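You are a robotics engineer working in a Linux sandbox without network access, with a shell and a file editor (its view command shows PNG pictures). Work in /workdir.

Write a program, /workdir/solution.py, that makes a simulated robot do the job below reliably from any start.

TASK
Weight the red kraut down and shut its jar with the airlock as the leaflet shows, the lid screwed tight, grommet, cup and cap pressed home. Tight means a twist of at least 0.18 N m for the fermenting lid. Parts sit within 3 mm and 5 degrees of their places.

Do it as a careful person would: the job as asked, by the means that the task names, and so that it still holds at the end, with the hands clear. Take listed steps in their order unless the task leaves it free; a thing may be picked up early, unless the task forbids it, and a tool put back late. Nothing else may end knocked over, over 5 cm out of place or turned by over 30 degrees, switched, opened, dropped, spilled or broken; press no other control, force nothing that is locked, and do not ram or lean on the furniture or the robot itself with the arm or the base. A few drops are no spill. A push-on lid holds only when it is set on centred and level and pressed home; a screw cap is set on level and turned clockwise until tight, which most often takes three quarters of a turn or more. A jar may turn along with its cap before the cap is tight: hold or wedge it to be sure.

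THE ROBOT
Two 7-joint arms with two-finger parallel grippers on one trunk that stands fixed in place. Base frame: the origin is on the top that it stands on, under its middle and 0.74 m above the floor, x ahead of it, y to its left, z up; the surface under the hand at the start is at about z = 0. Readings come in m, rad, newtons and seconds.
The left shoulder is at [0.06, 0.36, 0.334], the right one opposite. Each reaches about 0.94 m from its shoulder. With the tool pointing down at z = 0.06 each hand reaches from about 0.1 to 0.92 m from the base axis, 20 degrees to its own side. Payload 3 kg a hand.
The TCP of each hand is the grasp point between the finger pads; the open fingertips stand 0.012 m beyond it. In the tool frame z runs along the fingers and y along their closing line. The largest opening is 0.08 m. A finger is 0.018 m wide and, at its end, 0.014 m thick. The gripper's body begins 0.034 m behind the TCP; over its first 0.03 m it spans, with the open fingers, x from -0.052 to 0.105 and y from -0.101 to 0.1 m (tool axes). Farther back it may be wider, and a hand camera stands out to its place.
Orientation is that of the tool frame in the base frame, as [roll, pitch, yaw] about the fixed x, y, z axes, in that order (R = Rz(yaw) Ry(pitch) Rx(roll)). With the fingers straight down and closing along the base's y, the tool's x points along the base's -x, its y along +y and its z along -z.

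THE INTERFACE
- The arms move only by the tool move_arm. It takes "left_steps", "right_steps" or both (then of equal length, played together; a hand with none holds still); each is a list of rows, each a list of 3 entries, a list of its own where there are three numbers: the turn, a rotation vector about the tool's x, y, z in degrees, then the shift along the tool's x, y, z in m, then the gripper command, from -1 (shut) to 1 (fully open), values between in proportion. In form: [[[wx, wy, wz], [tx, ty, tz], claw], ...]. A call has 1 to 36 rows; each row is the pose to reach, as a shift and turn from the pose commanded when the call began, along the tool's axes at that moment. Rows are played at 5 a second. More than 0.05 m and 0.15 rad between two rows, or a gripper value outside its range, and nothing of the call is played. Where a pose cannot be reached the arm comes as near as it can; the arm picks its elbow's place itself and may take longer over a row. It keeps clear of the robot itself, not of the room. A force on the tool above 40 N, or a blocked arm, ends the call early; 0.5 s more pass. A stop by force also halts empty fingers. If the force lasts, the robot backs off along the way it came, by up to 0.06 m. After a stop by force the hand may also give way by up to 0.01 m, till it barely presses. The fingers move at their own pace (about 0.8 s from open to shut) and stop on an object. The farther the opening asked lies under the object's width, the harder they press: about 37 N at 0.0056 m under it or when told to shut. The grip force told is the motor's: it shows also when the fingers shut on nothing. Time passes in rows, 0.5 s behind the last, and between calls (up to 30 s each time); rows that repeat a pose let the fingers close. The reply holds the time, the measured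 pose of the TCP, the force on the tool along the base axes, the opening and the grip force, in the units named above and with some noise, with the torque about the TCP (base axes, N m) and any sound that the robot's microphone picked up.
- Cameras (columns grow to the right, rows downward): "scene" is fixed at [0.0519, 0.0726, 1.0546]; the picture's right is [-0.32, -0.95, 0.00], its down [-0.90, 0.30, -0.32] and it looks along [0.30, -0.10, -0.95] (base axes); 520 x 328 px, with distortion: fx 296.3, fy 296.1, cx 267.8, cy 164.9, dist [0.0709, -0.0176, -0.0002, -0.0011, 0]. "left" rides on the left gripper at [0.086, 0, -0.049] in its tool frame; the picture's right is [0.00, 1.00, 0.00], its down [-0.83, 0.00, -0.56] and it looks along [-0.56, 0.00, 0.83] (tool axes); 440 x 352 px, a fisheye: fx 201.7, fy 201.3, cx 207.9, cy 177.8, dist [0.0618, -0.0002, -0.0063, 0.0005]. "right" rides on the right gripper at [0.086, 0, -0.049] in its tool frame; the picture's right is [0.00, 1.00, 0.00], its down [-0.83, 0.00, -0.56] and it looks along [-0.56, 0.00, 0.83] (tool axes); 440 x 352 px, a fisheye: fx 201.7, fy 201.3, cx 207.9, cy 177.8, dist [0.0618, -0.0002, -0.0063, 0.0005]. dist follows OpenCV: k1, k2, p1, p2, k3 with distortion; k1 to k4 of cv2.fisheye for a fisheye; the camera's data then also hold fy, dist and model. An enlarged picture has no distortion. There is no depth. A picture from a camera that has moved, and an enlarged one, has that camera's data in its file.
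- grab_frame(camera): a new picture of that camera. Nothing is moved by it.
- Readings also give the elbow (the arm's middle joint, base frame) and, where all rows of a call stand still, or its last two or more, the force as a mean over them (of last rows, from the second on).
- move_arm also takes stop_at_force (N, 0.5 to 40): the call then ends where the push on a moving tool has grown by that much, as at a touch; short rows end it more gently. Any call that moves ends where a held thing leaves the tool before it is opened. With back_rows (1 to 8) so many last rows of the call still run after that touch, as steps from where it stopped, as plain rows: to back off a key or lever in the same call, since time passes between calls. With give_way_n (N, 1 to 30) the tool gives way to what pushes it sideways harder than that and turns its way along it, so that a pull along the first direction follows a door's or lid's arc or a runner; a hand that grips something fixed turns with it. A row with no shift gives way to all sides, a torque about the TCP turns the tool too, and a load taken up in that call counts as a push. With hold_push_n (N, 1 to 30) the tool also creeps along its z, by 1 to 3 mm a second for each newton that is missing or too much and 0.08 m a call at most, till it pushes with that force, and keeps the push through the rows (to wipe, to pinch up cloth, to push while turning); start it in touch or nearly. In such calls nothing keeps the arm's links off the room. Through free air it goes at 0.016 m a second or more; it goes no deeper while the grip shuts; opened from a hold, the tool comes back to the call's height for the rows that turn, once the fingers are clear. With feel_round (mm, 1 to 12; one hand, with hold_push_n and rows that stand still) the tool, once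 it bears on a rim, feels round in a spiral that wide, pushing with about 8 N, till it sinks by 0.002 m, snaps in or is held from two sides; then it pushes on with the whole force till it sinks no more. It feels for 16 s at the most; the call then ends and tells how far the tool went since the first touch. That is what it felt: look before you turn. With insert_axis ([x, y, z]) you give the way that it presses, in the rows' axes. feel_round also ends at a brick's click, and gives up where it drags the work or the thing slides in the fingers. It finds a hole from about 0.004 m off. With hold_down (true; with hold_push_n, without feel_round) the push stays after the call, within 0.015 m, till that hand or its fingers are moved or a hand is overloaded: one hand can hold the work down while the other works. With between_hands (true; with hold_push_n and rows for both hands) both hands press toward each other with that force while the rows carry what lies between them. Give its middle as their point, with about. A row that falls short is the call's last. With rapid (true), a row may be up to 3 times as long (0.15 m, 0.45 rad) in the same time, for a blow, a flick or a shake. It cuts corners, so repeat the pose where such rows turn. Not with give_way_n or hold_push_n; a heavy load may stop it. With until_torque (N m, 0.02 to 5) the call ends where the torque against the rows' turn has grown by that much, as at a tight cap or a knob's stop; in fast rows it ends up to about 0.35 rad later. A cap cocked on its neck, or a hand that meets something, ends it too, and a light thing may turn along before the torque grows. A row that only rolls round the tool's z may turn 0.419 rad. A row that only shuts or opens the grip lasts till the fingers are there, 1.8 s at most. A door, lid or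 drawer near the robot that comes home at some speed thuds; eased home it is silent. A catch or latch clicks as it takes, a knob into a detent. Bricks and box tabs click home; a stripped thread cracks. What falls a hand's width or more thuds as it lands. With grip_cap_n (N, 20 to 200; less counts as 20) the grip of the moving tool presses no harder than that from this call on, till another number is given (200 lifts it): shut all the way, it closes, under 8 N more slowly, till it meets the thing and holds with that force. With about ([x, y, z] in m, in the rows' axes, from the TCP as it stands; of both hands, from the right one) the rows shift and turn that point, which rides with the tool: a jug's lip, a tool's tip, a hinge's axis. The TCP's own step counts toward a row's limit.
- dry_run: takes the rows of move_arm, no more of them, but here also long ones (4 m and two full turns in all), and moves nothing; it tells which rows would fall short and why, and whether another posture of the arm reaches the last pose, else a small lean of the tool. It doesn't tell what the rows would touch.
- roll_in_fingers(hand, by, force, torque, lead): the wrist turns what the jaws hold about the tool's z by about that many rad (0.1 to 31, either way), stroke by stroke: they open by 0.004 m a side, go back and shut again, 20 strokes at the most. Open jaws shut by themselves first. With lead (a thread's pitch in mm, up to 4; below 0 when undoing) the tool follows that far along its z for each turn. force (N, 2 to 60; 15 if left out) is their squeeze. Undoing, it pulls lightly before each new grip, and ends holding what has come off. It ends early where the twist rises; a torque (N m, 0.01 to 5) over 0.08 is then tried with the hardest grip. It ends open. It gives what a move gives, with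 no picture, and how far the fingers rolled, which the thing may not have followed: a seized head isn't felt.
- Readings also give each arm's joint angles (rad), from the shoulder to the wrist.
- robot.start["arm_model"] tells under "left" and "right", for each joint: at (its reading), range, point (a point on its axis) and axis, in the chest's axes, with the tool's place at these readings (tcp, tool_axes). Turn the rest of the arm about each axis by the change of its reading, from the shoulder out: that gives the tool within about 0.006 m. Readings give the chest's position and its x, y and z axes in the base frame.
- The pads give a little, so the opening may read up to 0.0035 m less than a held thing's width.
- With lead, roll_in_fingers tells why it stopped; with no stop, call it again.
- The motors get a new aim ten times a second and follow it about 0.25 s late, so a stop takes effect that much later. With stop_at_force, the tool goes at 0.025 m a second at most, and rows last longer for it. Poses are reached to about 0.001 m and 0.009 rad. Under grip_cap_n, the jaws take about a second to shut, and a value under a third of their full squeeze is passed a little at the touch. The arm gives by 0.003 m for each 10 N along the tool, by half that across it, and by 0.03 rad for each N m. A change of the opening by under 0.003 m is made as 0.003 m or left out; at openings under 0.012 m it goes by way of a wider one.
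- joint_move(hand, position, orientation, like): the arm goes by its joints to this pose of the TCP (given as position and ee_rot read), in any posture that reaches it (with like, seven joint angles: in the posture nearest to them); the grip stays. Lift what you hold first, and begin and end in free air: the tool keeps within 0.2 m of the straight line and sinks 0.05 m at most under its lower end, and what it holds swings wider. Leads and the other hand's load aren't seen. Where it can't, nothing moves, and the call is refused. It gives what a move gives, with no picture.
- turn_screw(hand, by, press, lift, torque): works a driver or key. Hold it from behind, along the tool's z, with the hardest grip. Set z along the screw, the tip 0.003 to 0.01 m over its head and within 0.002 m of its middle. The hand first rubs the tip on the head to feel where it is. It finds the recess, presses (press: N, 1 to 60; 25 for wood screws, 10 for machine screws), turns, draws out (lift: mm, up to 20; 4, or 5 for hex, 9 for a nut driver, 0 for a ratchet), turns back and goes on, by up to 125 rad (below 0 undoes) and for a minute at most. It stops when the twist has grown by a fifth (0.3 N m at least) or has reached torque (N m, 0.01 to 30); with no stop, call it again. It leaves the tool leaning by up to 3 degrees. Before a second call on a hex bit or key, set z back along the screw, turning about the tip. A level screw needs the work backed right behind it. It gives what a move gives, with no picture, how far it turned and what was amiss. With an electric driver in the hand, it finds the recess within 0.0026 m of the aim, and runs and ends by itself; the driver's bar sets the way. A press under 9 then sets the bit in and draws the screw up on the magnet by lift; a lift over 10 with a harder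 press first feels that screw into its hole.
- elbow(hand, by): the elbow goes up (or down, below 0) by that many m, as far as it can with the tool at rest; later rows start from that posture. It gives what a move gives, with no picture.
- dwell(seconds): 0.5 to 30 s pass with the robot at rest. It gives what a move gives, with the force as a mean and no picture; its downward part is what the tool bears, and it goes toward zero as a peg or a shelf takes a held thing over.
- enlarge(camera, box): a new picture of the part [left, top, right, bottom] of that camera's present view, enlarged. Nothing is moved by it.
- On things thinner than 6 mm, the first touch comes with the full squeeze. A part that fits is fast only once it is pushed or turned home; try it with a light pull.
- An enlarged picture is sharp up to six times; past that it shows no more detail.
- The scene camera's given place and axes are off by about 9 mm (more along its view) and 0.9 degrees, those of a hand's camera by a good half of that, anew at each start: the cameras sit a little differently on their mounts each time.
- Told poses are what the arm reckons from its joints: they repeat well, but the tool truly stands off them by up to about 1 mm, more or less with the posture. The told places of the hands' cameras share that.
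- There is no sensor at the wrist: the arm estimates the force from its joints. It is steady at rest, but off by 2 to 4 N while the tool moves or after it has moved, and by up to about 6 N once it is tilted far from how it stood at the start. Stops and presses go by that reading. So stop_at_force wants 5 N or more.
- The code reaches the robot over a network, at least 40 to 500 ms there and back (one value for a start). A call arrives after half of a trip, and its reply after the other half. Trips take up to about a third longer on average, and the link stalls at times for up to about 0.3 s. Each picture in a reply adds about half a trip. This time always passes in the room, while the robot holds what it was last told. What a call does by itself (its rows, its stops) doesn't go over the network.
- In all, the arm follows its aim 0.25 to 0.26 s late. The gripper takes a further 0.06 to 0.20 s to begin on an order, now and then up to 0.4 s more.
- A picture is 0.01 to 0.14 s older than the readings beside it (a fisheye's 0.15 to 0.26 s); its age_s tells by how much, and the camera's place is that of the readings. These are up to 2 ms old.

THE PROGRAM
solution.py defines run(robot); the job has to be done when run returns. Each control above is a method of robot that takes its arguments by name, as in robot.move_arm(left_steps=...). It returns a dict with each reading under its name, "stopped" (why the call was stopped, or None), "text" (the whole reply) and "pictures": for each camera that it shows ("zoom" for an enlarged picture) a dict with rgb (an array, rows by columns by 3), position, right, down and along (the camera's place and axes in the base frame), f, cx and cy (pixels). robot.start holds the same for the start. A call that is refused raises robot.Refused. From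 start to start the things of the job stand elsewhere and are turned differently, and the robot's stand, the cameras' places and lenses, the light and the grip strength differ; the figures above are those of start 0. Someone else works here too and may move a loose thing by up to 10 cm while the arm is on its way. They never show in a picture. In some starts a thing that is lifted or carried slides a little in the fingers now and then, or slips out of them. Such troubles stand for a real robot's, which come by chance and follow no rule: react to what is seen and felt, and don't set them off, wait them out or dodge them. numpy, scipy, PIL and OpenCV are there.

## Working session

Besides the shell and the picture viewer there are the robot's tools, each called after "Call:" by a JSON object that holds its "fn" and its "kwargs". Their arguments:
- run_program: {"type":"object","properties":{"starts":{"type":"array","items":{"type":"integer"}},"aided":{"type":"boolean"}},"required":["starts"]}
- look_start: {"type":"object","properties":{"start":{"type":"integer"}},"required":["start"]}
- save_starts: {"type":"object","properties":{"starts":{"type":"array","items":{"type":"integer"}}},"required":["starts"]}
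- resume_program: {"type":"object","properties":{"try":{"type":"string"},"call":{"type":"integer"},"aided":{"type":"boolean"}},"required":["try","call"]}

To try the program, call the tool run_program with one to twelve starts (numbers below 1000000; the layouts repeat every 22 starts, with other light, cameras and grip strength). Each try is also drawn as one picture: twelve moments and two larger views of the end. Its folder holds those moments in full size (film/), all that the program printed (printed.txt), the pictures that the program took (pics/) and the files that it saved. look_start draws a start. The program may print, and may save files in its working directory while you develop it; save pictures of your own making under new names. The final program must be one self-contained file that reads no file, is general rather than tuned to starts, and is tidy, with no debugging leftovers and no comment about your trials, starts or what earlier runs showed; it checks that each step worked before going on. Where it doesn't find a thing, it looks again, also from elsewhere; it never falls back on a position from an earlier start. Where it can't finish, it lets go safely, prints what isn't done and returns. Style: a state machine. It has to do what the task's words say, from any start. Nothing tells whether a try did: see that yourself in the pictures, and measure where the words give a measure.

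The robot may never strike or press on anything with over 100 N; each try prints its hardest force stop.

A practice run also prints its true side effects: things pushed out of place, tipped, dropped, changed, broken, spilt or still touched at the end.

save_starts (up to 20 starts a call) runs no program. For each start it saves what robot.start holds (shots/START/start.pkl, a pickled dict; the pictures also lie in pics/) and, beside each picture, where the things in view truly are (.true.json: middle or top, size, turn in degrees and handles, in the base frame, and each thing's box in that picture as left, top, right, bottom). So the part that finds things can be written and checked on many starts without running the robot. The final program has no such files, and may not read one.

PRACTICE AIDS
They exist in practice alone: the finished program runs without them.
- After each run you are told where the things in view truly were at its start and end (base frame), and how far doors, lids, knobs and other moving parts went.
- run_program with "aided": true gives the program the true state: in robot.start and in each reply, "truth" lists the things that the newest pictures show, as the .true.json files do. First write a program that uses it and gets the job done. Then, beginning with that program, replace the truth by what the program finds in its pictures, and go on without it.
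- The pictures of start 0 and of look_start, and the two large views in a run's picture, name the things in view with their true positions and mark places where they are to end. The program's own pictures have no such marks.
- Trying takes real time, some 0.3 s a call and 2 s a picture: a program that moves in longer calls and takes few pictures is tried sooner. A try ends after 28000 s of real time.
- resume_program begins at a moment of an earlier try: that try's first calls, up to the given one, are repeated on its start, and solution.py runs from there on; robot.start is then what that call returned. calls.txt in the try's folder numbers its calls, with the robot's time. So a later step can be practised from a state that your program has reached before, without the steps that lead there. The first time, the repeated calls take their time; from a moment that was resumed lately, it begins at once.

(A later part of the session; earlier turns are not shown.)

```bash
cd /workdir && ls && wc -l src/*.py && cat runs/013_start3/log.txt | head -60 && cat src/dev2.py
```

```text
build.py
core.py
data.py
geo.py
mock.py
mont.py
pics
runs
shots
solution.py
src
start0
v
   46 src/dev1.py
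   30 src/dev2.py
   39 src/devlog.py
   98 src/p0_head.py
  106 src/p1_things.py
  215 src/p2a_view.py
  190 src/p2b_find.py
  189 src/p3_arm.py
  190 src/p4_hand.py
 1103 total
  #1 t1 left move_arm {'left_steps': '3 rows to [0. 0. 0.] [  0.   -0.  -69.5] 1.00'} -> [0.5525 0.0877 0.3699] F[-0.3  0.3  0.2] T[-0.1   0.17 -0.35] w0.0799 g0 
  #2 t2 left move_arm {'left_steps': '2 rows to [0. 0. 0.] [52.5 -0.   0. ] 1.00'} -> [0.5003 0.0878 0.3697] F[-0.7 -0.1 -0.6] T[ 0.12  0.26 -0.2 ] w0.0799 g0 
  #3 t4 right move_arm {'right_steps': '1 rows to [0. 0. 0.] [  0.    0.  -24.9] 1.00'} -> [ 0.4722 -0.4117  0.3698] F[ 1.3 -1.5 -0.6] T[ 0.16  0.04 -0.07] w0.0799 g0 
  #4 t6 left joint_move {'position': [0.36, 0.42, 0.42]} -> [0.3595 0.4203 0.4199] F[-1.4 -0.3  1.2] T[ 0.08 -0.07 -0.14] w0.0799 g0 dq 0.00 
  #5 t8 right joint_move {'position': [0.36, -0.42, 0.42]} -> [ 0.3599 -0.42    0.42  ] F[ 1.5 -0.7 -0.9] T[ 0.18 -0.02 -0.03] w0.0799 g0 dq 0.00 
  #6 t10 left move_arm {'left_steps': '3 rows to [0 0 0] [0. 0. 0.] -0.25'} -> [0.3599 0.42   0.4198] F[-1.  -0.3  1.6] T[ 0.12 -0.01 -0.08] w0.0302 g0 
  #7 t11 right move_arm {'right_steps': '3 rows to [0 0 0] [0. 0. 0.] -0.25'} -> [ 0.3599 -0.42    0.4199] F[ 1.5 -0.6 -0.8] T[ 0.17 -0.02 -0.03] w0.0302 g0 
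crossed 65 [(np.float64(1.9), [0.38, 0.4, 30.0, 0.0, 90.0]), (np.float64(2.0), [0.38, 0.4, 30.0, 0.0, -180.0]), (np.float64(2.1), [0.38, 0.4, 30.0, 0.0, 0.0]), (np.float64(2.7), [0.38, 0.4, 0.0, 0.0, -45.0])] [ 0.2828 -0.1002  0.187   2.7209  2.2326  1.8261 -1.0872] [ 0.1624 -0.6991  0.1591  2.6158  1.2381  1.1908  1.3734]
  #8 t16 left joint_move {'position': [0.275, 0.04, 0.371]} -> [0.2751 0.0405 0.3712] F[-2.5  1.9  1.6] T[0.19 0.02 0.38] w0.0302 g0 dq 0.02 
  #9 left joint_move {'position': [0.38, -0.0, 0.4]} REFUSED joint_move was refused: it found no way there; nothing moved
Traceback (most recent call last):
  File "solution.py", line 1050, in run
    rig.travel(L, qa); rig.travel(R, qb)
    ~~~~~~~~~~^^^^^^^
  File "solution.py", line 952, in travel
    hand.hop(hand.posture, stop)
    ~~~~~~~~^^^^^^^^^^^^^^^^^^^^
  File "solution.py", line 889, in hop
    reply = self.call("joint_move", hand=self.side, position=path[-1].tolist(), like=goal.tolist(),
  File "solution.py", line 1003, in call
    r = _call(self, control, **k)
  File "solution.py", line 822, in call
    raise Setback(f"{control} was refused: {refusal}") from None
<run_path>.Setback: joint_move was refused: it found no way there; nothing moved

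def run(robot):
    try:
        rig = Rig(robot); L, R = rig.hands
        for hand in rig.hands:
            t = hand.tool
            if t[2, 3] < 0.37: hand.line(shift(UP * (0.37 - t[2, 3])) @ t)
            t = hand.tool
            if t[0, 3] > 0.5: hand.line(shift(X * (0.5 - t[0, 3])) @ t, step=0.04)
        for hand in rig.hands: rig.park(hand)
        for hand in rig.hands: hand.set_opening(0.03)
        for name, ra, rb in (('crossed', 0, 90), ('parallel', 0, 180)):
            best = []
            for x, z, pitch, yaw, roll in grid([0.3, 0.38], [0.3, 0.4], [-30, 0, 30], [-30, 0, 30], spaced(-180, 135, 45)):
                A = pose(pointing_down(90 + yaw, 90 + pitch) @ turn(UP, np.radians(roll)), [x, 0, z])
                B = A @ pose(turn(X, np.pi) @ turn(UP, np.radians(rb)), [0, 0, 0.11])
                a = next(rig.ranked(L, A[None], space=Space(L.arm, NO_BALLS, rig.points(), (np.zeros((1, 3)), np.zeros(1)))), None)
                b = a and next(rig.ranked(R, B[None], space=Space(R.arm, NO_BALLS, rig.points(), (np.zeros((1, 3)), np.zeros(1)))), None)
                if b: best.append((a[0] + b[0], (x, z, pitch, yaw, roll), a[2], b[2], A, B))
            best.sort(key=lambda e: e[0]); log(name, len(best), [(round(e[0], 1), np.array(e[1]).tolist()) for e in best[:4]], best[0][2], best[0][3])
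            _, _, qa, qb, A, B = best[0]
            rig.travel(L, qa); rig.travel(R, qb)
            R.picture(); L.picture()
            r = R.call('dry_run', right_steps=R.rows(R.tool @ shift([0, 0, 0.125]), 0.005, 0)); log(r['text'][:700])
            r = R.line(R.tool @ shift([0, 0, 0.108 if name == 'crossed' else 0.08]), step=0.01); log((inverse(L.tool) @ R.tool)[:3, 3])
            R.picture(); L.picture()
            R.line(R.tool @ shift([0, 0, -0.1]))
            rig.park(R); rig.park(L)
    except Exception:
        log(traceback.format_exc()); print(traceback.format_exc()[-600:])
    dump()
```

```bash
cd /workdir && cat src/p0_head.py src/p1_things.py src/p2a_view.py
```

```text
"""Weights the red kraut down and shuts its jar with the airlock, in the leaflet's order.

Every part is a body of revolution. The hand cameras, calibrated against the fingers, find the
parts by colour and measure them by fitting their outlines. A state machine (class Job) takes each
part through find, pick, set, fasten and check. Lengths are in metres, except in the tables
marked as millimetres.
"""
import itertools

import cv2
import numpy as np
from scipy.sparse.csgraph import dijkstra
from scipy.spatial import cKDTree
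from scipy.spatial.transform import Rotation

MM = 0.001
X, Y, UP = np.eye(3)
SIDES = ("left", "right")


class Setback(Exception):
    """A step did not work out; the state machine decides what comes next."""


# ---------------------------------------------------------------- geometry

def norm(v):
    return np.linalg.norm(v, axis=-1)


def unit(v):
    v = np.asarray(v, float)
    return v / np.maximum(norm(v), 1e-12)[..., None]


def dot(a, b):
    return (a * b).sum(-1)


def degrees_between(a, b):
    return np.degrees(np.arccos(np.clip(dot(a, b), -1, 1)))


def turn(axis, angle):
    """Rotation matrices about a unit axis, for an angle or an array of angles (rad)."""
    k = np.cross(np.eye(3), axis)
    angle = np.asarray(angle, float)[..., None, None]
    return np.eye(3) + np.sin(angle) * k + (1 - np.cos(angle)) * (k @ k)


def swing(a, b):
    """The shortest rotation that takes unit vector a to unit vector b."""
    normal = np.cross(a, b)
    axis = unit(normal) if norm(normal) > 1e-9 else across(a)[0]
    return turn(axis, np.arctan2(norm(normal), a @ b))


def across(axis):
    """Two unit vectors that make a right-handed frame with the axis."""
    first = unit(np.cross(Y if abs(axis[1]) < 0.9 else X, axis))
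    return first, np.cross(axis, first)


def pose(rotation=np.eye(3), position=(0, 0, 0)):
    """Homogeneous transforms; stacks of rotations and positions broadcast."""
    rotation, position = np.asarray(rotation), np.asarray(position)
    out = np.zeros(np.broadcast_shapes(rotation.shape[:-2], position.shape[:-1]) + (4, 4))
    out[..., :3, :3], out[..., :3, 3], out[..., 3, 3] = rotation, position, 1
    return out


def shift(offset):
    return pose(position=offset)


def inverse(t):
    back = np.swapaxes(t[..., :3, :3], -1, -2)
    return pose(back, -(back @ t[..., :3, 3:])[..., 0])


def carry(t, points):
    """Points (n, 3) moved by a transform, or by each of a stack of transforms."""
    return points @ np.swapaxes(t[..., :3, :3], -1, -2) + t[..., None, :3, 3]


def grid(*ranges):
    return np.stack(np.meshgrid(*ranges, indexing="ij"), -1).reshape(-1, len(ranges))


def spaced(low, high, step):
    return np.linspace(low, high, int(np.ceil(abs(high - low) / step - 1e-9)) + 1)


def pointing_down(yaw, lean=0.0):
    """Tool axes (degrees): fingers down, the camera side raised by lean and facing along yaw."""
    return turn(UP, np.radians(yaw)) @ turn(Y, np.radians(np.add(lean, 180)))


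# ---------------------------------------------------------------- the things

BOARD = 0.011                         # top of the boards that the parts lie on
REACH_X, BEHIND_X, REACH_Y = 0.72, -0.3, (-0.85, 0.66)     # the arms keep inside these bounds
SHELF = (0.5, 0.76)                   # and out of the corner beyond this x and above this z


class Shape:
    """A body of revolution: its profile (radius, height) runs from the foot outward, up and back."""

    def __init__(self, name, colour, profile):
        self.name, self.colour = name, colour
        self.profile = MM * np.array(profile, float)
        self.radius, self.height = self.profile.max(0)
        self.reach = np.hypot(self.radius, self.height / 2)
        points = []
        for a, b in zip(self.profile, self.profile[1:]):
            for part in spaced(0, 1, 0.004 / max(norm(b - a), 0.004)):
                radius, height = a + (b - a) * part
                angle = spaced(0, 2 * np.pi, 0.005 / max(radius, 0.003))[1:]
                points.append(np.c_[radius * np.cos(angle), radius * np.sin(angle), height + 0 * angle])
        self.points = np.vstack(points)


class Body:
    """A shape at a place: the middle of its foot and its axis."""

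    def __init__(self, shape, foot, axis=UP):
        self.shape, self.foot, self.axis = shape, np.array(foot, float), unit(axis)
        self.frame = pose(np.array([*across(self.axis), self.axis]).T, self.foot)

    @classmethod
    def around(cls, shape, middle, axis):
        return cls(shape, middle - axis * shape.height / 2, axis)

    def at(self, height):
        return self.foot + self.axis * height

    @property
    def middle(self):
        return self.at(self.shape.height / 2)

    @property
    def tilt(self):
        return degrees_between(self.axis, UP)

    def moved(self, t):
        return Body(self.shape, carry(t, self.foot[None])[0], t[:3, :3] @ self.axis)

    def points(self):
        return carry(self.frame, self.shape.points)

    def lowest(self):
        radius, height = self.shape.profile.T
        return self.foot[2] + (height * self.axis[2] - radius * norm(self.axis[:2])).min()

    def first_hit(self, origins, directions, beyond=0.0):
        """How far each ray goes, from beyond on, until it meets the body; infinite if it misses."""
        o = ((origins - self.foot) @ self.frame[:3, :3]).T[..., None]
        d = (directions @ self.frame[:3, :3]).T[..., None]
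        (radius, height), (out, rise) = self.shape.profile[:-1].T, np.diff(self.shape.profile, axis=0).T
        rise = np.where(rise == 0, 1e-5, rise)
        base, slope = radius + out / rise * (o[2] - height), out / rise * d[2]
        a = d[0] ** 2 + d[1] ** 2 - slope ** 2 + 1e-12
        b = o[0] * d[0] + o[1] * d[1] - base * slope
        square = b * b - a * (o[0] ** 2 + o[1] ** 2 - base ** 2)
        t = (np.multiply.outer([-1, 1], np.sqrt(abs(square))) - b) / a
        part = (o[2] + t * d[2] - height) / rise
        return np.where((square >= 0) & (part >= 0) & (part <= 1) & (t > beyond), t, np.inf).min((0, 2))

    def edges(self, eye, step):
        """Points and tangents along the rims, and along the flanks as they outline from the eye."""
        local = (eye - self.foot) @ self.frame[:3, :3]
        points, tangents = [], []
        for radius, height in np.unique(self.shape.profile[self.shape.profile[:, 0] > 0], axis=0):
            angle = spaced(0, 2 * np.pi, min(step / radius, 0.3))[1:]
            points.append(np.c_[radius * np.cos(angle), radius * np.sin(angle), height + 0 * angle])
            tangents.append(np.c_[-np.sin(angle), np.cos(angle), 0 * angle])
        for a, b in zip(self.shape.profile, self.shape.profile[1:]):
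            out, rise = b - a
            cosine = (a[0] + out / rise * (local[2] - a[1])) / norm(local[:2]) if rise > 0.004 else 1
            if abs(cosine) < 0.97:
                for angle in np.arctan2(local[1], local[0]) + np.arccos(cosine) * np.array([-1, 1]):
                    lift = np.array([[np.cos(angle), np.sin(angle), 0], UP])
                    part = spaced(0.15, 0.85, min(step / rise, 0.35))[:, None]
                    points.append((a + (b - a) * part) @ lift)
                    tangents.append(unit((b - a) @ lift) + 0 * part)
        return carry(self.frame, np.vstack(points)), np.vstack(tangents) @ self.frame[:3, :3].T


# Profiles in millimetres.
JAR = Shape("jar", "magenta", [(0, 0), (59.2, 0), (59.2, 10), (57, 10), (57, 91.5), (46.7, 102), (46.7, 122),
                               (42.8, 122), (42.8, 102), (53, 89), (53, 85), (0, 85)])
DISC = Shape("packing disc", "green", [(0, 0), (40.9, 0), (40.9, 3.4), (6, 3.4), (6, 28.2), (4.5, 30), (0, 30)])
WEIGHT = Shape("weight", "blue", [(6.9, 0), (38.4, 0), (38.4, 12), (17, 12), (17, 28), (6.9, 28), (6.9, 0)])
SEAL = Shape("seal", "orange", [(39, 0), (42, 0), (42, 8), (46.9, 8), (46.9, 10.5), (39, 10.5), (39, 0)])
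LID = Shape("lid", "white", [(49, 0), (51.8, 0), (51.8, 20), (24, 20), (24, 40), (8.6, 40), (8.6, 17), (49, 17),
                             (49, 0)])
GROMMET = Shape("grommet", "black", [(5.3, 0), (7.7, 0), (7.7, 10), (14, 10), (14, 20), (6, 20), (5.3, 0)])
CUP = Shape("cup", "white", [(0, 0), (4.6, 0), (4.6, 19), (17.5, 19), (17.5, 41.1), (17.5, 42.5), (17.5, 58.4),
                             (16, 58.4), (16, 22), (4.6, 22), (4.6, 66), (0, 66)])
BELL = Shape("bell", "yellow", [(6.8, 0), (9.5, 0), (9.5, 37.5), (0, 37.5), (0, 35), (6.8, 35), (6.8, 0)])
CAP = Shape("cap", "red", [(18, 0), (20.9, 0), (20.9, 24), (0, 24), (0, 22), (18, 22), (18, 0)])
PARTS = (DISC, WEIGHT, SEAL, LID, GROMMET, CUP, BELL, CAP)


# ---------------------------------------------------------------- pictures

FINGER_EDGES = MM * np.array([        # millimetres, in the tool's axes, y from a pad's inner face outward
    [[8.93, 9.29, -4.5], [8.72, 9.31, 7]], [[6.3, 4, 11.15], [6.3, 9, 11.15]],
    [[8.48, 3, -5.57], [8.48, 8.5, -5.57]], [[-8.85, 3, -5.72], [-8.85, 8, -5.72]],
    [[-7, 7.91, -6.14], [7, 7.9, -6.14]], [[8.94, 16.82, -8.1], [10.07, 23.71, -20.2]],
    [[10.18, 25.18, -25], [10.22, 25.18, -28]], [[-9.25, 9.06, -8.13], [-9.9, 13.98, -16.72]],
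    [[8.7, 14.3, -4], [8.61, 14.27, 7]]])
BODY_EDGE = MM * np.array([[14.08, -30, -34.44], [14.08, 30, -34.44]])
FINGER_WHITE = MM * np.array([[9.6, 16, -14], [9.8, 18, -17], [10, 19.5, -21], [10.2, 21, -26]])
HUES = {"red": (-6, 19, 0.42), "orange": (25, 13, 0.55), "yellow": (51, 14, 0.52), "green": (108, 30, 0.28),
        "blue": (211, 20, 0.25), "magenta": (-43, 18, 0.25)}      # hue, its range each way, least saturation


def ramp(x, zero, one):
    return np.clip((x - zero) / (one - zero), 0, 1)


def told_camera(picture):
    return pose(np.array([picture["right"], picture["down"], picture["along"]]).T, picture["position"])


class Lens:
    """Maps between a camera's axes and its pixels."""

    def __init__(self, picture):
        self.fisheye = picture.get("model") == "fisheye"
        self.focal = np.array([picture["f"], picture.get("fy", picture["f"])])
        self.centre = np.array([picture["cx"], picture["cy"]]) - 0.5
        self.size = np.array(picture["rgb"].shape[1::-1])
        self.angles = np.linspace(0, 1.5, 300)
        if self.fisheye:
            self.radii = self.angles * np.polyval([*picture["dist"][::-1], 1], self.angles ** 2)

    def pixels(self, local):
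        flat, depth = local[..., :2], local[..., 2]
        if self.fisheye:
            radius = np.interp(np.arctan2(norm(flat), depth), self.angles, self.radii, right=9)
            return unit(flat) * radius[..., None] * self.focal + self.centre
        return flat / np.maximum(depth, 1e-3)[..., None] * self.focal + self.centre

    def rays(self, pixels):
        flat = (pixels - self.centre) / self.focal
        if self.fisheye:
            angle = np.interp(norm(flat), self.radii, self.angles)[..., None]
            return np.concatenate([unit(flat) * np.sin(angle), np.cos(angle)], -1)
        return unit(np.concatenate([flat, np.ones_like(flat[..., :1])], -1))

    def shows(self, pixels, border=2):
        inside = ((pixels > border) & (pixels < self.size - 1 - border)).all(-1)
        return inside & (norm((pixels - self.centre) / self.focal) < (1.08 if self.fisheye else 9))


class View:
    """A picture from a hand's camera, with the pose of the tool and of the camera on it."""

    def __init__(self, picture, tool, mount, opening, gain=1.0):
        self.lens = Lens(picture)
        self.rgb = cv2.GaussianBlur((picture["rgb"] * gain).astype(np.float32), (0, 0), 0.7)
        self.tool, self.opening = tool, opening
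        self.camera = tool @ mount
        self.eye = self.camera[:3, 3]
        self.maps = {}

    def balance(self):
        """Gains that make the white fingers grey and bring the table's brightness to 128."""
        links = np.vstack([(FINGER_WHITE + Y * self.opening / 2) * [1, side, 1] for side in (1, -1)])
        white = np.median(self.at(self.rgb, carry(self.tool, links)), 0)
        table = grid(spaced(0.1, 0.45, 0.01), spaced(-0.6, 0.6, 0.01), [0])
        table = self.at(self.rgb, table[self.sees(table)])
        return white.mean() / white * 128 / np.median(table, 0).mean()

    def likeness(self, colour):
        """For each pixel, from 0 to 1, how well it passes for the colour."""
        if colour not in self.maps:
            hue, saturation, value = np.moveaxis(cv2.cvtColor(self.rgb, cv2.COLOR_RGB2HSV), -1, 0)
            red, green, blue = np.moveaxis(self.rgb, -1, 0) / np.maximum(value, 1)
            if colour in ("white", "paper"):
                like = ramp(green - (red + blue) / 2, 0.04, 0.02) * ramp(red - blue, 0.16, 0.08)
                like = like * (ramp(value, 115, 145) if colour == "white" else ramp(value, 70, 95))
            elif colour == "black":
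                like = ramp(value, 85, 62) * ramp(green - blue, 0.06, 0) * ramp(saturation, 0.42, 0.27)
            else:
                middle, width, least = HUES[colour]
                like = (ramp(abs((hue - middle + 180) % 360 - 180), width + 3, width - 3)
                        * ramp(saturation, least - 0.07, least + 0.07) * ramp(value, 20, 40))
            self.maps[colour] = like.astype(np.float32)
        return self.maps[colour]

    def edge_strength(self, pixels, normals, blur):
        """From 0 to 1, how clearly an edge square to the normals passes each pixel (rows, columns, 2)."""
        blur = max(round(blur), 1)
        if blur not in self.maps:
            down, right = np.gradient(cv2.GaussianBlur(self.rgb, (0, 0), blur), axis=(0, 1))
            self.maps[blur] = np.stack([dot(right, right) - dot(down, down), 2 * dot(right, down),
                                        dot(right, right) + dot(down, down)], -1) * (2.5 * blur) ** 2
        even, odd, power = np.moveaxis(sample(self.maps[blur], pixels), -1, 0)
        x, y = normals.T
        square = np.maximum(even * (x * x - y * y) + odd * 2 * x * y - 0.6 * power, 0) / 0.4
        return np.sqrt(square) / (np.sqrt(power) + 25) * self.lens.shows(pixels)

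    def at(self, image, points):
        return sample(image, self.pixels(points)[:, None])[:, 0]

    def sees(self, points, others=()):
        return self.lens.shows(self.pixels(points)) & ~self.covered(points, others)

    def pixels(self, points):
        return self.lens.pixels((points - self.eye) @ self.camera[:3, :3])

    def rays(self, pixels):
        return self.lens.rays(pixels) @ self.camera[:3, :3].T

    def scale(self, point):
        """Pixels to the metre at a point."""
        return norm(self.pixels(point + MM * np.array(across(unit(point - self.eye)))) - self.pixels(point)).mean() / MM

    def covered(self, points, others=()):
        """Which points lie behind the gripper or behind other bodies."""
        back = inverse(self.tool)
        eye = carry(back, self.eye[None])[0]
        boxes = gripper_boxes(self.opening)[:5] + MM * np.array([[-1.2, -1.2, -1.2], [1.2, 1.2, 1.2]])
        boxes[4, 1, 0] = 0.018
        sight = carry(back, points) - eye + 1e-9
        hidden = sight[:, 2] < -1.4 * sight[:, 0]
        t = (boxes - eye) / sight[hidden, None, None]
        enter, leave = np.minimum(t[:, :, 0], t[:, :, 1]).max(-1), np.maximum(t[:, :, 0], t[:, :, 1]).min(-1)
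        hidden[hidden] = ((enter < leave) & (enter < 1) & (leave > 0)).any(1)
        for body in others:
            hidden |= body.first_hit(self.eye[None], unit(points - self.eye)) < norm(points - self.eye) - 0.0015
        return hidden

    def normals(self, points, tangents):
        """Pixels of edge points, their normals, and how far they move along these for a shift."""
        pixels = self.pixels(points)
        slope = (self.pixels(points[:, None] + 1e-5 * np.eye(3)) - pixels[:, None]) / 1e-5
        normals = unit((tangents[..., None] * slope).sum(1))[:, ::-1] * [-1, 1]
        return pixels, normals, dot(slope, normals[:, None])


def sample(image, pixels):
    """The image at an array (rows, columns, 2) of pixels."""
    return np.concatenate([cv2.remap(image, part, None, cv2.INTER_LINEAR, borderMode=cv2.BORDER_REPLICATE)
                           for part in np.array_split(pixels.astype(np.float32), len(pixels) // 30000 + 1)])


def profiles(image, pixels, normals, offsets):
    """The image along each normal, averaged a little along the edge."""
    lines = pixels[:, None] + offsets[:, None] * normals[:, None]
    beside = (normals[:, ::-1] * [-1, 1])[:, None]
    return sum(sample(image, lines + step * beside) for step in (-1.5, 0, 1.5)) / 3


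def peaks(response, offsets):
    """Offset and height of each line's best peak, near ones preferred; height 0 where it has none."""
    inner = response[:, 1:-1]
    ranked = inner * (inner >= response[:, :-2]) * (inner >= response[:, 2:])
    ranked = ranked * np.exp(-(offsets[1:-1] / offsets[-1]) ** 2)
    best, lines = ranked.argmax(1) + 1, np.arange(len(response))
    a, b, c = (response[lines, best + i] for i in (-1, 0, 1))
    fine = np.clip(0.5 * (a - c) / np.minimum(a - 2 * b + c, -1e-6), -1, 1)
    return offsets[best] + fine * (offsets[1] - offsets[0]), b * (ranked.max(1) > 0)


def nearest_edges(image, pixels, normals, reach):
    """Offset (pixels) and contrast of the colour edge that each normal crosses within reach."""
    offsets = np.arange(-np.ceil(reach) - 1.5, np.ceil(reach) + 1.6, 0.5)
    lines = profiles(image, pixels, normals, offsets)
    return peaks(norm(lines[:, 4:] - lines[:, :-4]), offsets[2:-2])


def finger_edges(opening):
    segments = [BODY_EDGE] + [(edge + Y * opening / 2) * [1, side, 1] for edge in FINGER_EDGES for side in (1, -1)]
    part = np.linspace(0, 1, 8)[:, None]
    return (np.vstack([a + (b - a) * part for a, b in segments]),
            np.repeat([unit(b - a) for a, b in segments], len(part), 0))


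def calibrate(shots, mount):
    """The camera's pose on the tool from pictures of the fingers, and the share of edges that fit it."""
    offsets = MM * grid(spaced(-12, 12, 1), spaced(-12, 12, 1), spaced(-27, 27, 3)) @ mount[:3, :3].T
    score = 0
    for picture, opening in shots:
        view = View(picture, np.eye(4), mount, opening)
        points, tangents = (rows[1::3] for rows in finger_edges(opening))
        normals = view.normals(points, tangents)[1]
        grey = cv2.GaussianBlur(np.sqrt(view.rgb.mean(2)), (0, 0), 1.5)
        slope = sample(np.stack(np.gradient(grey)[::-1], -1), view.pixels(points - offsets[:, None]))
        score = score + np.minimum(abs(dot(slope, normals)), 0.4).sum(1)
    mount = shift(offsets[score.argmax()]) @ mount
    for reach in (8, 6, 4, 3, 2, 2):
        rows, misses = [], []
        for picture, opening in shots:
            view = View(picture, np.eye(4), mount, opening)
            points, tangents = finger_edges(opening)
            pixels, normals, slope = view.normals(points, tangents)
            miss, contrast = nearest_edges(view.rgb, pixels, normals, reach)
            good = view.lens.shows(pixels, 4) & (contrast > 8)
            rows.append(np.c_[slope, np.cross(points, slope)][good])
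            misses.append(miss[good])
        step, misses = robust_step(np.vstack(rows), np.concatenate(misses), reach / 4, np.eye(6) * 100, np.zeros(6))
        mount = inverse(pose(Rotation.from_rotvec(step[3:]).as_matrix(), step[:3])) @ mount
    return mount, (abs(misses) < 0.6).sum() / (len(shots) * len(points))


def robust_step(rows, misses, spread, prior, drift, weights=1.0):
    """Least squares that plays down outliers, with prior rows pulling the drift back to zero."""
    step = np.zeros(rows.shape[1])
    for width in (3, 2, 1, 1, 1):
        trust = weights / (1 + ((misses - rows @ step) / (spread * width)) ** 2) ** 2 / spread ** 2
        step = np.linalg.solve((rows.T * trust) @ rows + prior.T @ prior,
                               (rows.T * trust) @ misses - prior.T @ prior @ drift)
    return step, misses - rows @ step
```

```bash
cd /workdir && cat src/p2b_find.py
```

```text
# ---------------------------------------------------------------- finding and measuring

def stiffness(shift_spread, turn_degrees, axes=np.eye(3)):
    """Prior rows for a fit: how far a body may shift along, and turn about, the given axes."""
    spreads = np.r_[np.broadcast_to(shift_spread, 3), np.radians(np.broadcast_to(turn_degrees, 3))]
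    return np.kron(np.eye(2), axes.T) / spreads[:, None]


LOOSE = stiffness([0.03, 0.03, 0.005], 12)
STANDING = stiffness([0.01, 0.01, 0.0007], 0.3)


def seen_edges(body, view, others):
    """The body's edge points that the view shows, with their pixels, normals and slopes."""
    points, tangents = body.edges(view.eye, max(6 / view.scale(body.middle), 0.001))
    keep = np.isinf(body.first_hit(points, unit(view.eye - points), 0.0005)) & view.sees(points, others)
    return (points[keep], *view.normals(points[keep], tangents[keep]))


def outline_misses(body, view, pixels, normals, reach):
    """For edge points on the body's outline, the offset to where its colour ends, and how clearly."""
    inside = [np.isfinite(body.first_hit(view.eye[None], view.rays(pixels + side * normals))) for side in (-1, 1)]
    offsets = np.linspace(-1.5, 1.5, 37) * max(reach, 4)
    sums = np.cumsum(profiles(view.likeness(body.shape.colour), pixels, normals, offsets), 1)
    drop = (2 * sums[:, 5:-5] - sums[:, :-10] - sums[:, 10:]) / 5 * (1.0 * inside[0] - inside[1])[:, None]
    return peaks(np.maximum(drop, 0), (offsets[5:-5] + offsets[6:-4]) / 2)


def fit(body, views, prior, reaches, others=()):
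    """The body moved onto its edges in the views: by colour while the reach is long, then by contrast."""
    start = body
    for reach in MM * np.array(reaches):
        rows, misses, weights = [np.zeros((0, 6))], [[]], [[]]
        for view in views:
            points, pixels, normals, slope = seen_edges(body, view, others)
            scale = view.scale(body.middle)
            if len(points) < 8:
                continue
            if reach > 0.0026:
                miss, strength = outline_misses(body, view, pixels, normals, reach * scale)
                weight = ramp(strength, 0.15, 0.5)
            else:
                miss, strength = nearest_edges(view.rgb, pixels, normals, max(reach * scale, 1.5))
                weight = ramp(strength, 3, 20)
            rows.append(np.c_[slope, np.cross(points - body.middle, slope)] / scale)
            misses.append(miss / scale)
            weights.append(weight * 30 / max(len(points), 60))
        drift = np.r_[body.middle - start.middle, np.cross(start.axis, body.axis)]
        step = robust_step(np.vstack(rows), np.concatenate(misses), reach / 3, prior, drift, np.concatenate(weights))[0]
        body = Body.around(body.shape, body.middle + step[:3], Rotation.from_rotvec(step[3:]).apply(body.axis))
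    return body


FAR, NEAR, FINE = (14, 10, 7, 4, 3), (5, 3), (2, 1.4, 1, 0.7, 0.6)


def slide(body, views, span, others=(), axes=(X, Y)):
    """The body shifted along two axes, by up to span, to where its edges meet the most in the views."""
    while span > 0.0015:
        step = max(span / 12, 0.0004)
        offsets = grid(*[spaced(-span, span, step)] * 2) @ np.array(axes)
        score = -1e-3 * norm(offsets)
        for view in views:
            points, _, normals, _ = seen_edges(body, view, others)
            if len(points):
                pick = slice(None, None, len(points) // 120 + 1)
                pixels = view.pixels(points[pick] + offsets[:, None])
                score = score + view.edge_strength(pixels, normals[pick], 0.5 * step * view.scale(body.middle)).mean(1)
        body, span = body.moved(shift(offsets[score.argmax()])), step
    return body


def evidence(body, views, others=()):
    """Length of the body's edges that the views confirm, and of all that they ought to show."""
    found = total = 1e-6
    for view in views:
        _, pixels, normals, _ = seen_edges(body, view, others)
        scale = view.scale(body.middle)
        if len(pixels):
            slack = max(0.0005 * scale, 1)
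            miss, strength = nearest_edges(view.rgb, pixels, normals, 2.5 * slack)
            found += (ramp(strength, 3, 12) * ramp(abs(miss), 1.5 * slack, 0.7 * slack)).sum() * max(6 / scale, 0.001)
            total += len(pixels) * max(6 / scale, 0.001)
    return found, total


def overlap(body, views, others=()):
    """How well the body's silhouette and the patch of its colour cover each other, from 0 to 1."""
    both = either = 1e-6
    for view in views:
        sight = body.middle - view.eye
        fan = grid(*[np.linspace(-1.15, 1.15, 36) * body.shape.reach] * 2) @ np.array(across(unit(sight)))
        rays = unit(sight + fan[norm(fan) < 1.15 * body.shape.reach])
        depth = body.first_hit(view.eye[None], rays)
        points = view.eye + rays * np.where(np.isfinite(depth), depth, norm(sight) + 0.1)[:, None]
        like, on, seen = view.at(view.likeness(body.shape.colour), points), np.isfinite(depth), view.sees(points, others)
        both, either = both + (like * on)[seen].sum(), either + np.maximum(like, on)[seen].sum()
    return both / either * (either > 20)


def confirmed(body, views, others=()):
    found, total = evidence(body, views, others)
    return found / total > 0.45 and total > 0.02 and (body.shape is JAR or overlap(body, views, others) > 0.25)


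def sightings(shape, views, centre, span, height, others=()):
    """Places on a level, the likeliest first, where the views show a patch of the shape's colour and size."""
    step = 0.003
    xs, ys = (np.arange(middle - half, middle + half, step) for middle, half in zip(centre, np.broadcast_to(span, 2)))
    points = grid(xs, ys, [height])
    seen = np.array([view.sees(points, others) for view in views])
    like = np.array([view.at(view.likeness(shape.colour), points) for view in views])
    inner, outer = {JAR: (0, 0.04), SEAL: (0.038, 0.048)}.get(shape, (0, shape.radius))
    beyond = outer + 0.006 if shape in (JAR, SEAL) else shape.reach + 0.004
    radius = norm(grid(*[np.arange(-30, 31) * step] * 2)).reshape(61, 61)
    kernel = 0
    for sign, ring in ((1, (radius >= inner) & (radius < outer)), (-1, abs(radius - beyond - 0.005) < 0.005),
                       (-0.5, radius < inner - 0.008)):
        kernel = kernel + sign * ring / max(ring.sum(), 1)
    mean = ((like * seen).sum(0) / np.maximum(seen.sum(0), 1)).reshape(len(xs), len(ys))
    score = cv2.filter2D(mean, -1, kernel, borderType=cv2.BORDER_CONSTANT).ravel()
    places = []
    while len(places) < 4 and score.max() > 0.12:
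        places.append(points[score.argmax()])
        score[norm(points - places[-1]) < max(shape.reach, 0.025)] = 0
    return places


def identify(shape, views, place, others=()):
    """How a loose part lies near a place: the best fit, and by what length of edge it beats other ways."""
    def resting(axis, level):
        body = Body.around(shape, place, axis)
        return body.moved(shift(UP * (level - body.lowest())))

    sideways = turn(UP, np.radians(np.arange(0, 360, 30))) @ X if shape.height > shape.radius else ()
    rough = [fit(resting(axis, 0.007), views, LOOSE, FAR, others) for axis in [UP, -UP, *sideways]]
    rough.sort(key=lambda body: -overlap(body, views, others))
    guesses = [Body.around(shape, body.middle, body.axis * sign) for body in rough[:3] for sign in (1, -1)]
    guesses += [resting(UP * sign, level) for sign in (1, -1) for level in (0, 0.01)]
    scored = []
    for guess in guesses:
        body = fit(slide(guess, views, 0.015, others), views, LOOSE, FINE, others)
        found, total = evidence(body, views, others)
        afloat = max(abs(body.lowest() - 0.005) - 0.009, 0) / 0.01 + max(min(abs(body.tilt - [0, 90, 180])) - 22, 0) / 15
        girth = 2 * np.pi * shape.radius * len(views)
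        scored.append((found - 0.4 * total + girth * (overlap(body, views, others) - 0.5 * afloat), body))
    best, body = max(scored, key=lambda entry: entry[0])
    return body, best - max((score for score, rival in scored if rival.axis @ body.axis < 0.7), default=0)


class Leaflet:
    """The leaflet, a wedge that leans away from the robot: the middle of its front edge, and its turn."""

    HALF_WIDTH, DEPTH, HEIGHT, SETBACK = 0.21, 0.193, 0.265, 0.15

    def __init__(self, x, y, yaw):
        self.frame = pose(turn(UP, yaw), [x, y, 0])

    @classmethod
    def find(cls, views):
        """The pose at which the face is white inside its lower edge and its sides, and not outside."""
        up_face = unit([cls.SETBACK, 0, cls.HEIGHT])
        along, rising = spaced(-0.19, 0.19, 0.02)[:, None] * Y, spaced(0.02, 0.14, 0.02)[:, None] * up_face
        rim = np.vstack([along, rising + Y * cls.HALF_WIDTH, rising - Y * cls.HALF_WIDTH])
        inward = np.repeat([up_face, -Y, Y], [len(along), len(rising), len(rising)], 0)
        best = np.array([0.48, 0, 0])
        for span, step in (([0.14, 0.3, 0.12], [0.01, 0.02, 0.06]), ([0.012, 0.024, 0.06], [0.003, 0.004, 0.015])):
            trials = best + grid(*(spaced(-half, half, size) for half, size in zip(span, step)))
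            frames = pose(turn(UP, trials[:, 2]), trials * [1, 1, 0])
            score = 0
            for view, sign in itertools.product(views, (1, -1)):
                points = carry(frames, rim + sign * inward * 1.5 * step[0]).reshape(-1, 3)
                white = (view.at(view.likeness("paper"), points) - 0.5) * view.sees(points)
                score = score + sign * white.reshape(len(trials), -1).mean(1)
            best = trials[score.argmax()]
        return cls(*best) if score.max() > 0.1 * len(views) else None

    def first_hit(self, origins, directions):
        normal = self.frame[:3, :3] @ unit([-self.HEIGHT, 0, self.SETBACK])
        t = (self.frame[:3, 3] - origins) @ normal / (directions @ normal + 1e-9)
        _, y, z = carry(inverse(self.frame), origins + directions * t[:, None]).T
        return np.where((t > 0) & (abs(y) < self.HALF_WIDTH + 0.005) & (z > 0) & (z < self.HEIGHT), t, np.inf)

    def points(self):
        front = grid([0], spaced(-self.HALF_WIDTH, self.HALF_WIDTH, 0.012), spaced(0, self.HEIGHT, 0.012))
        back = front + np.outer(self.DEPTH - (self.DEPTH - self.SETBACK) * front[:, 2] / self.HEIGHT, X)
        front = front + np.outer(self.SETBACK * front[:, 2] / self.HEIGHT, X)
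        return carry(self.frame, np.vstack([front, back, (front + back) / 2]))
```

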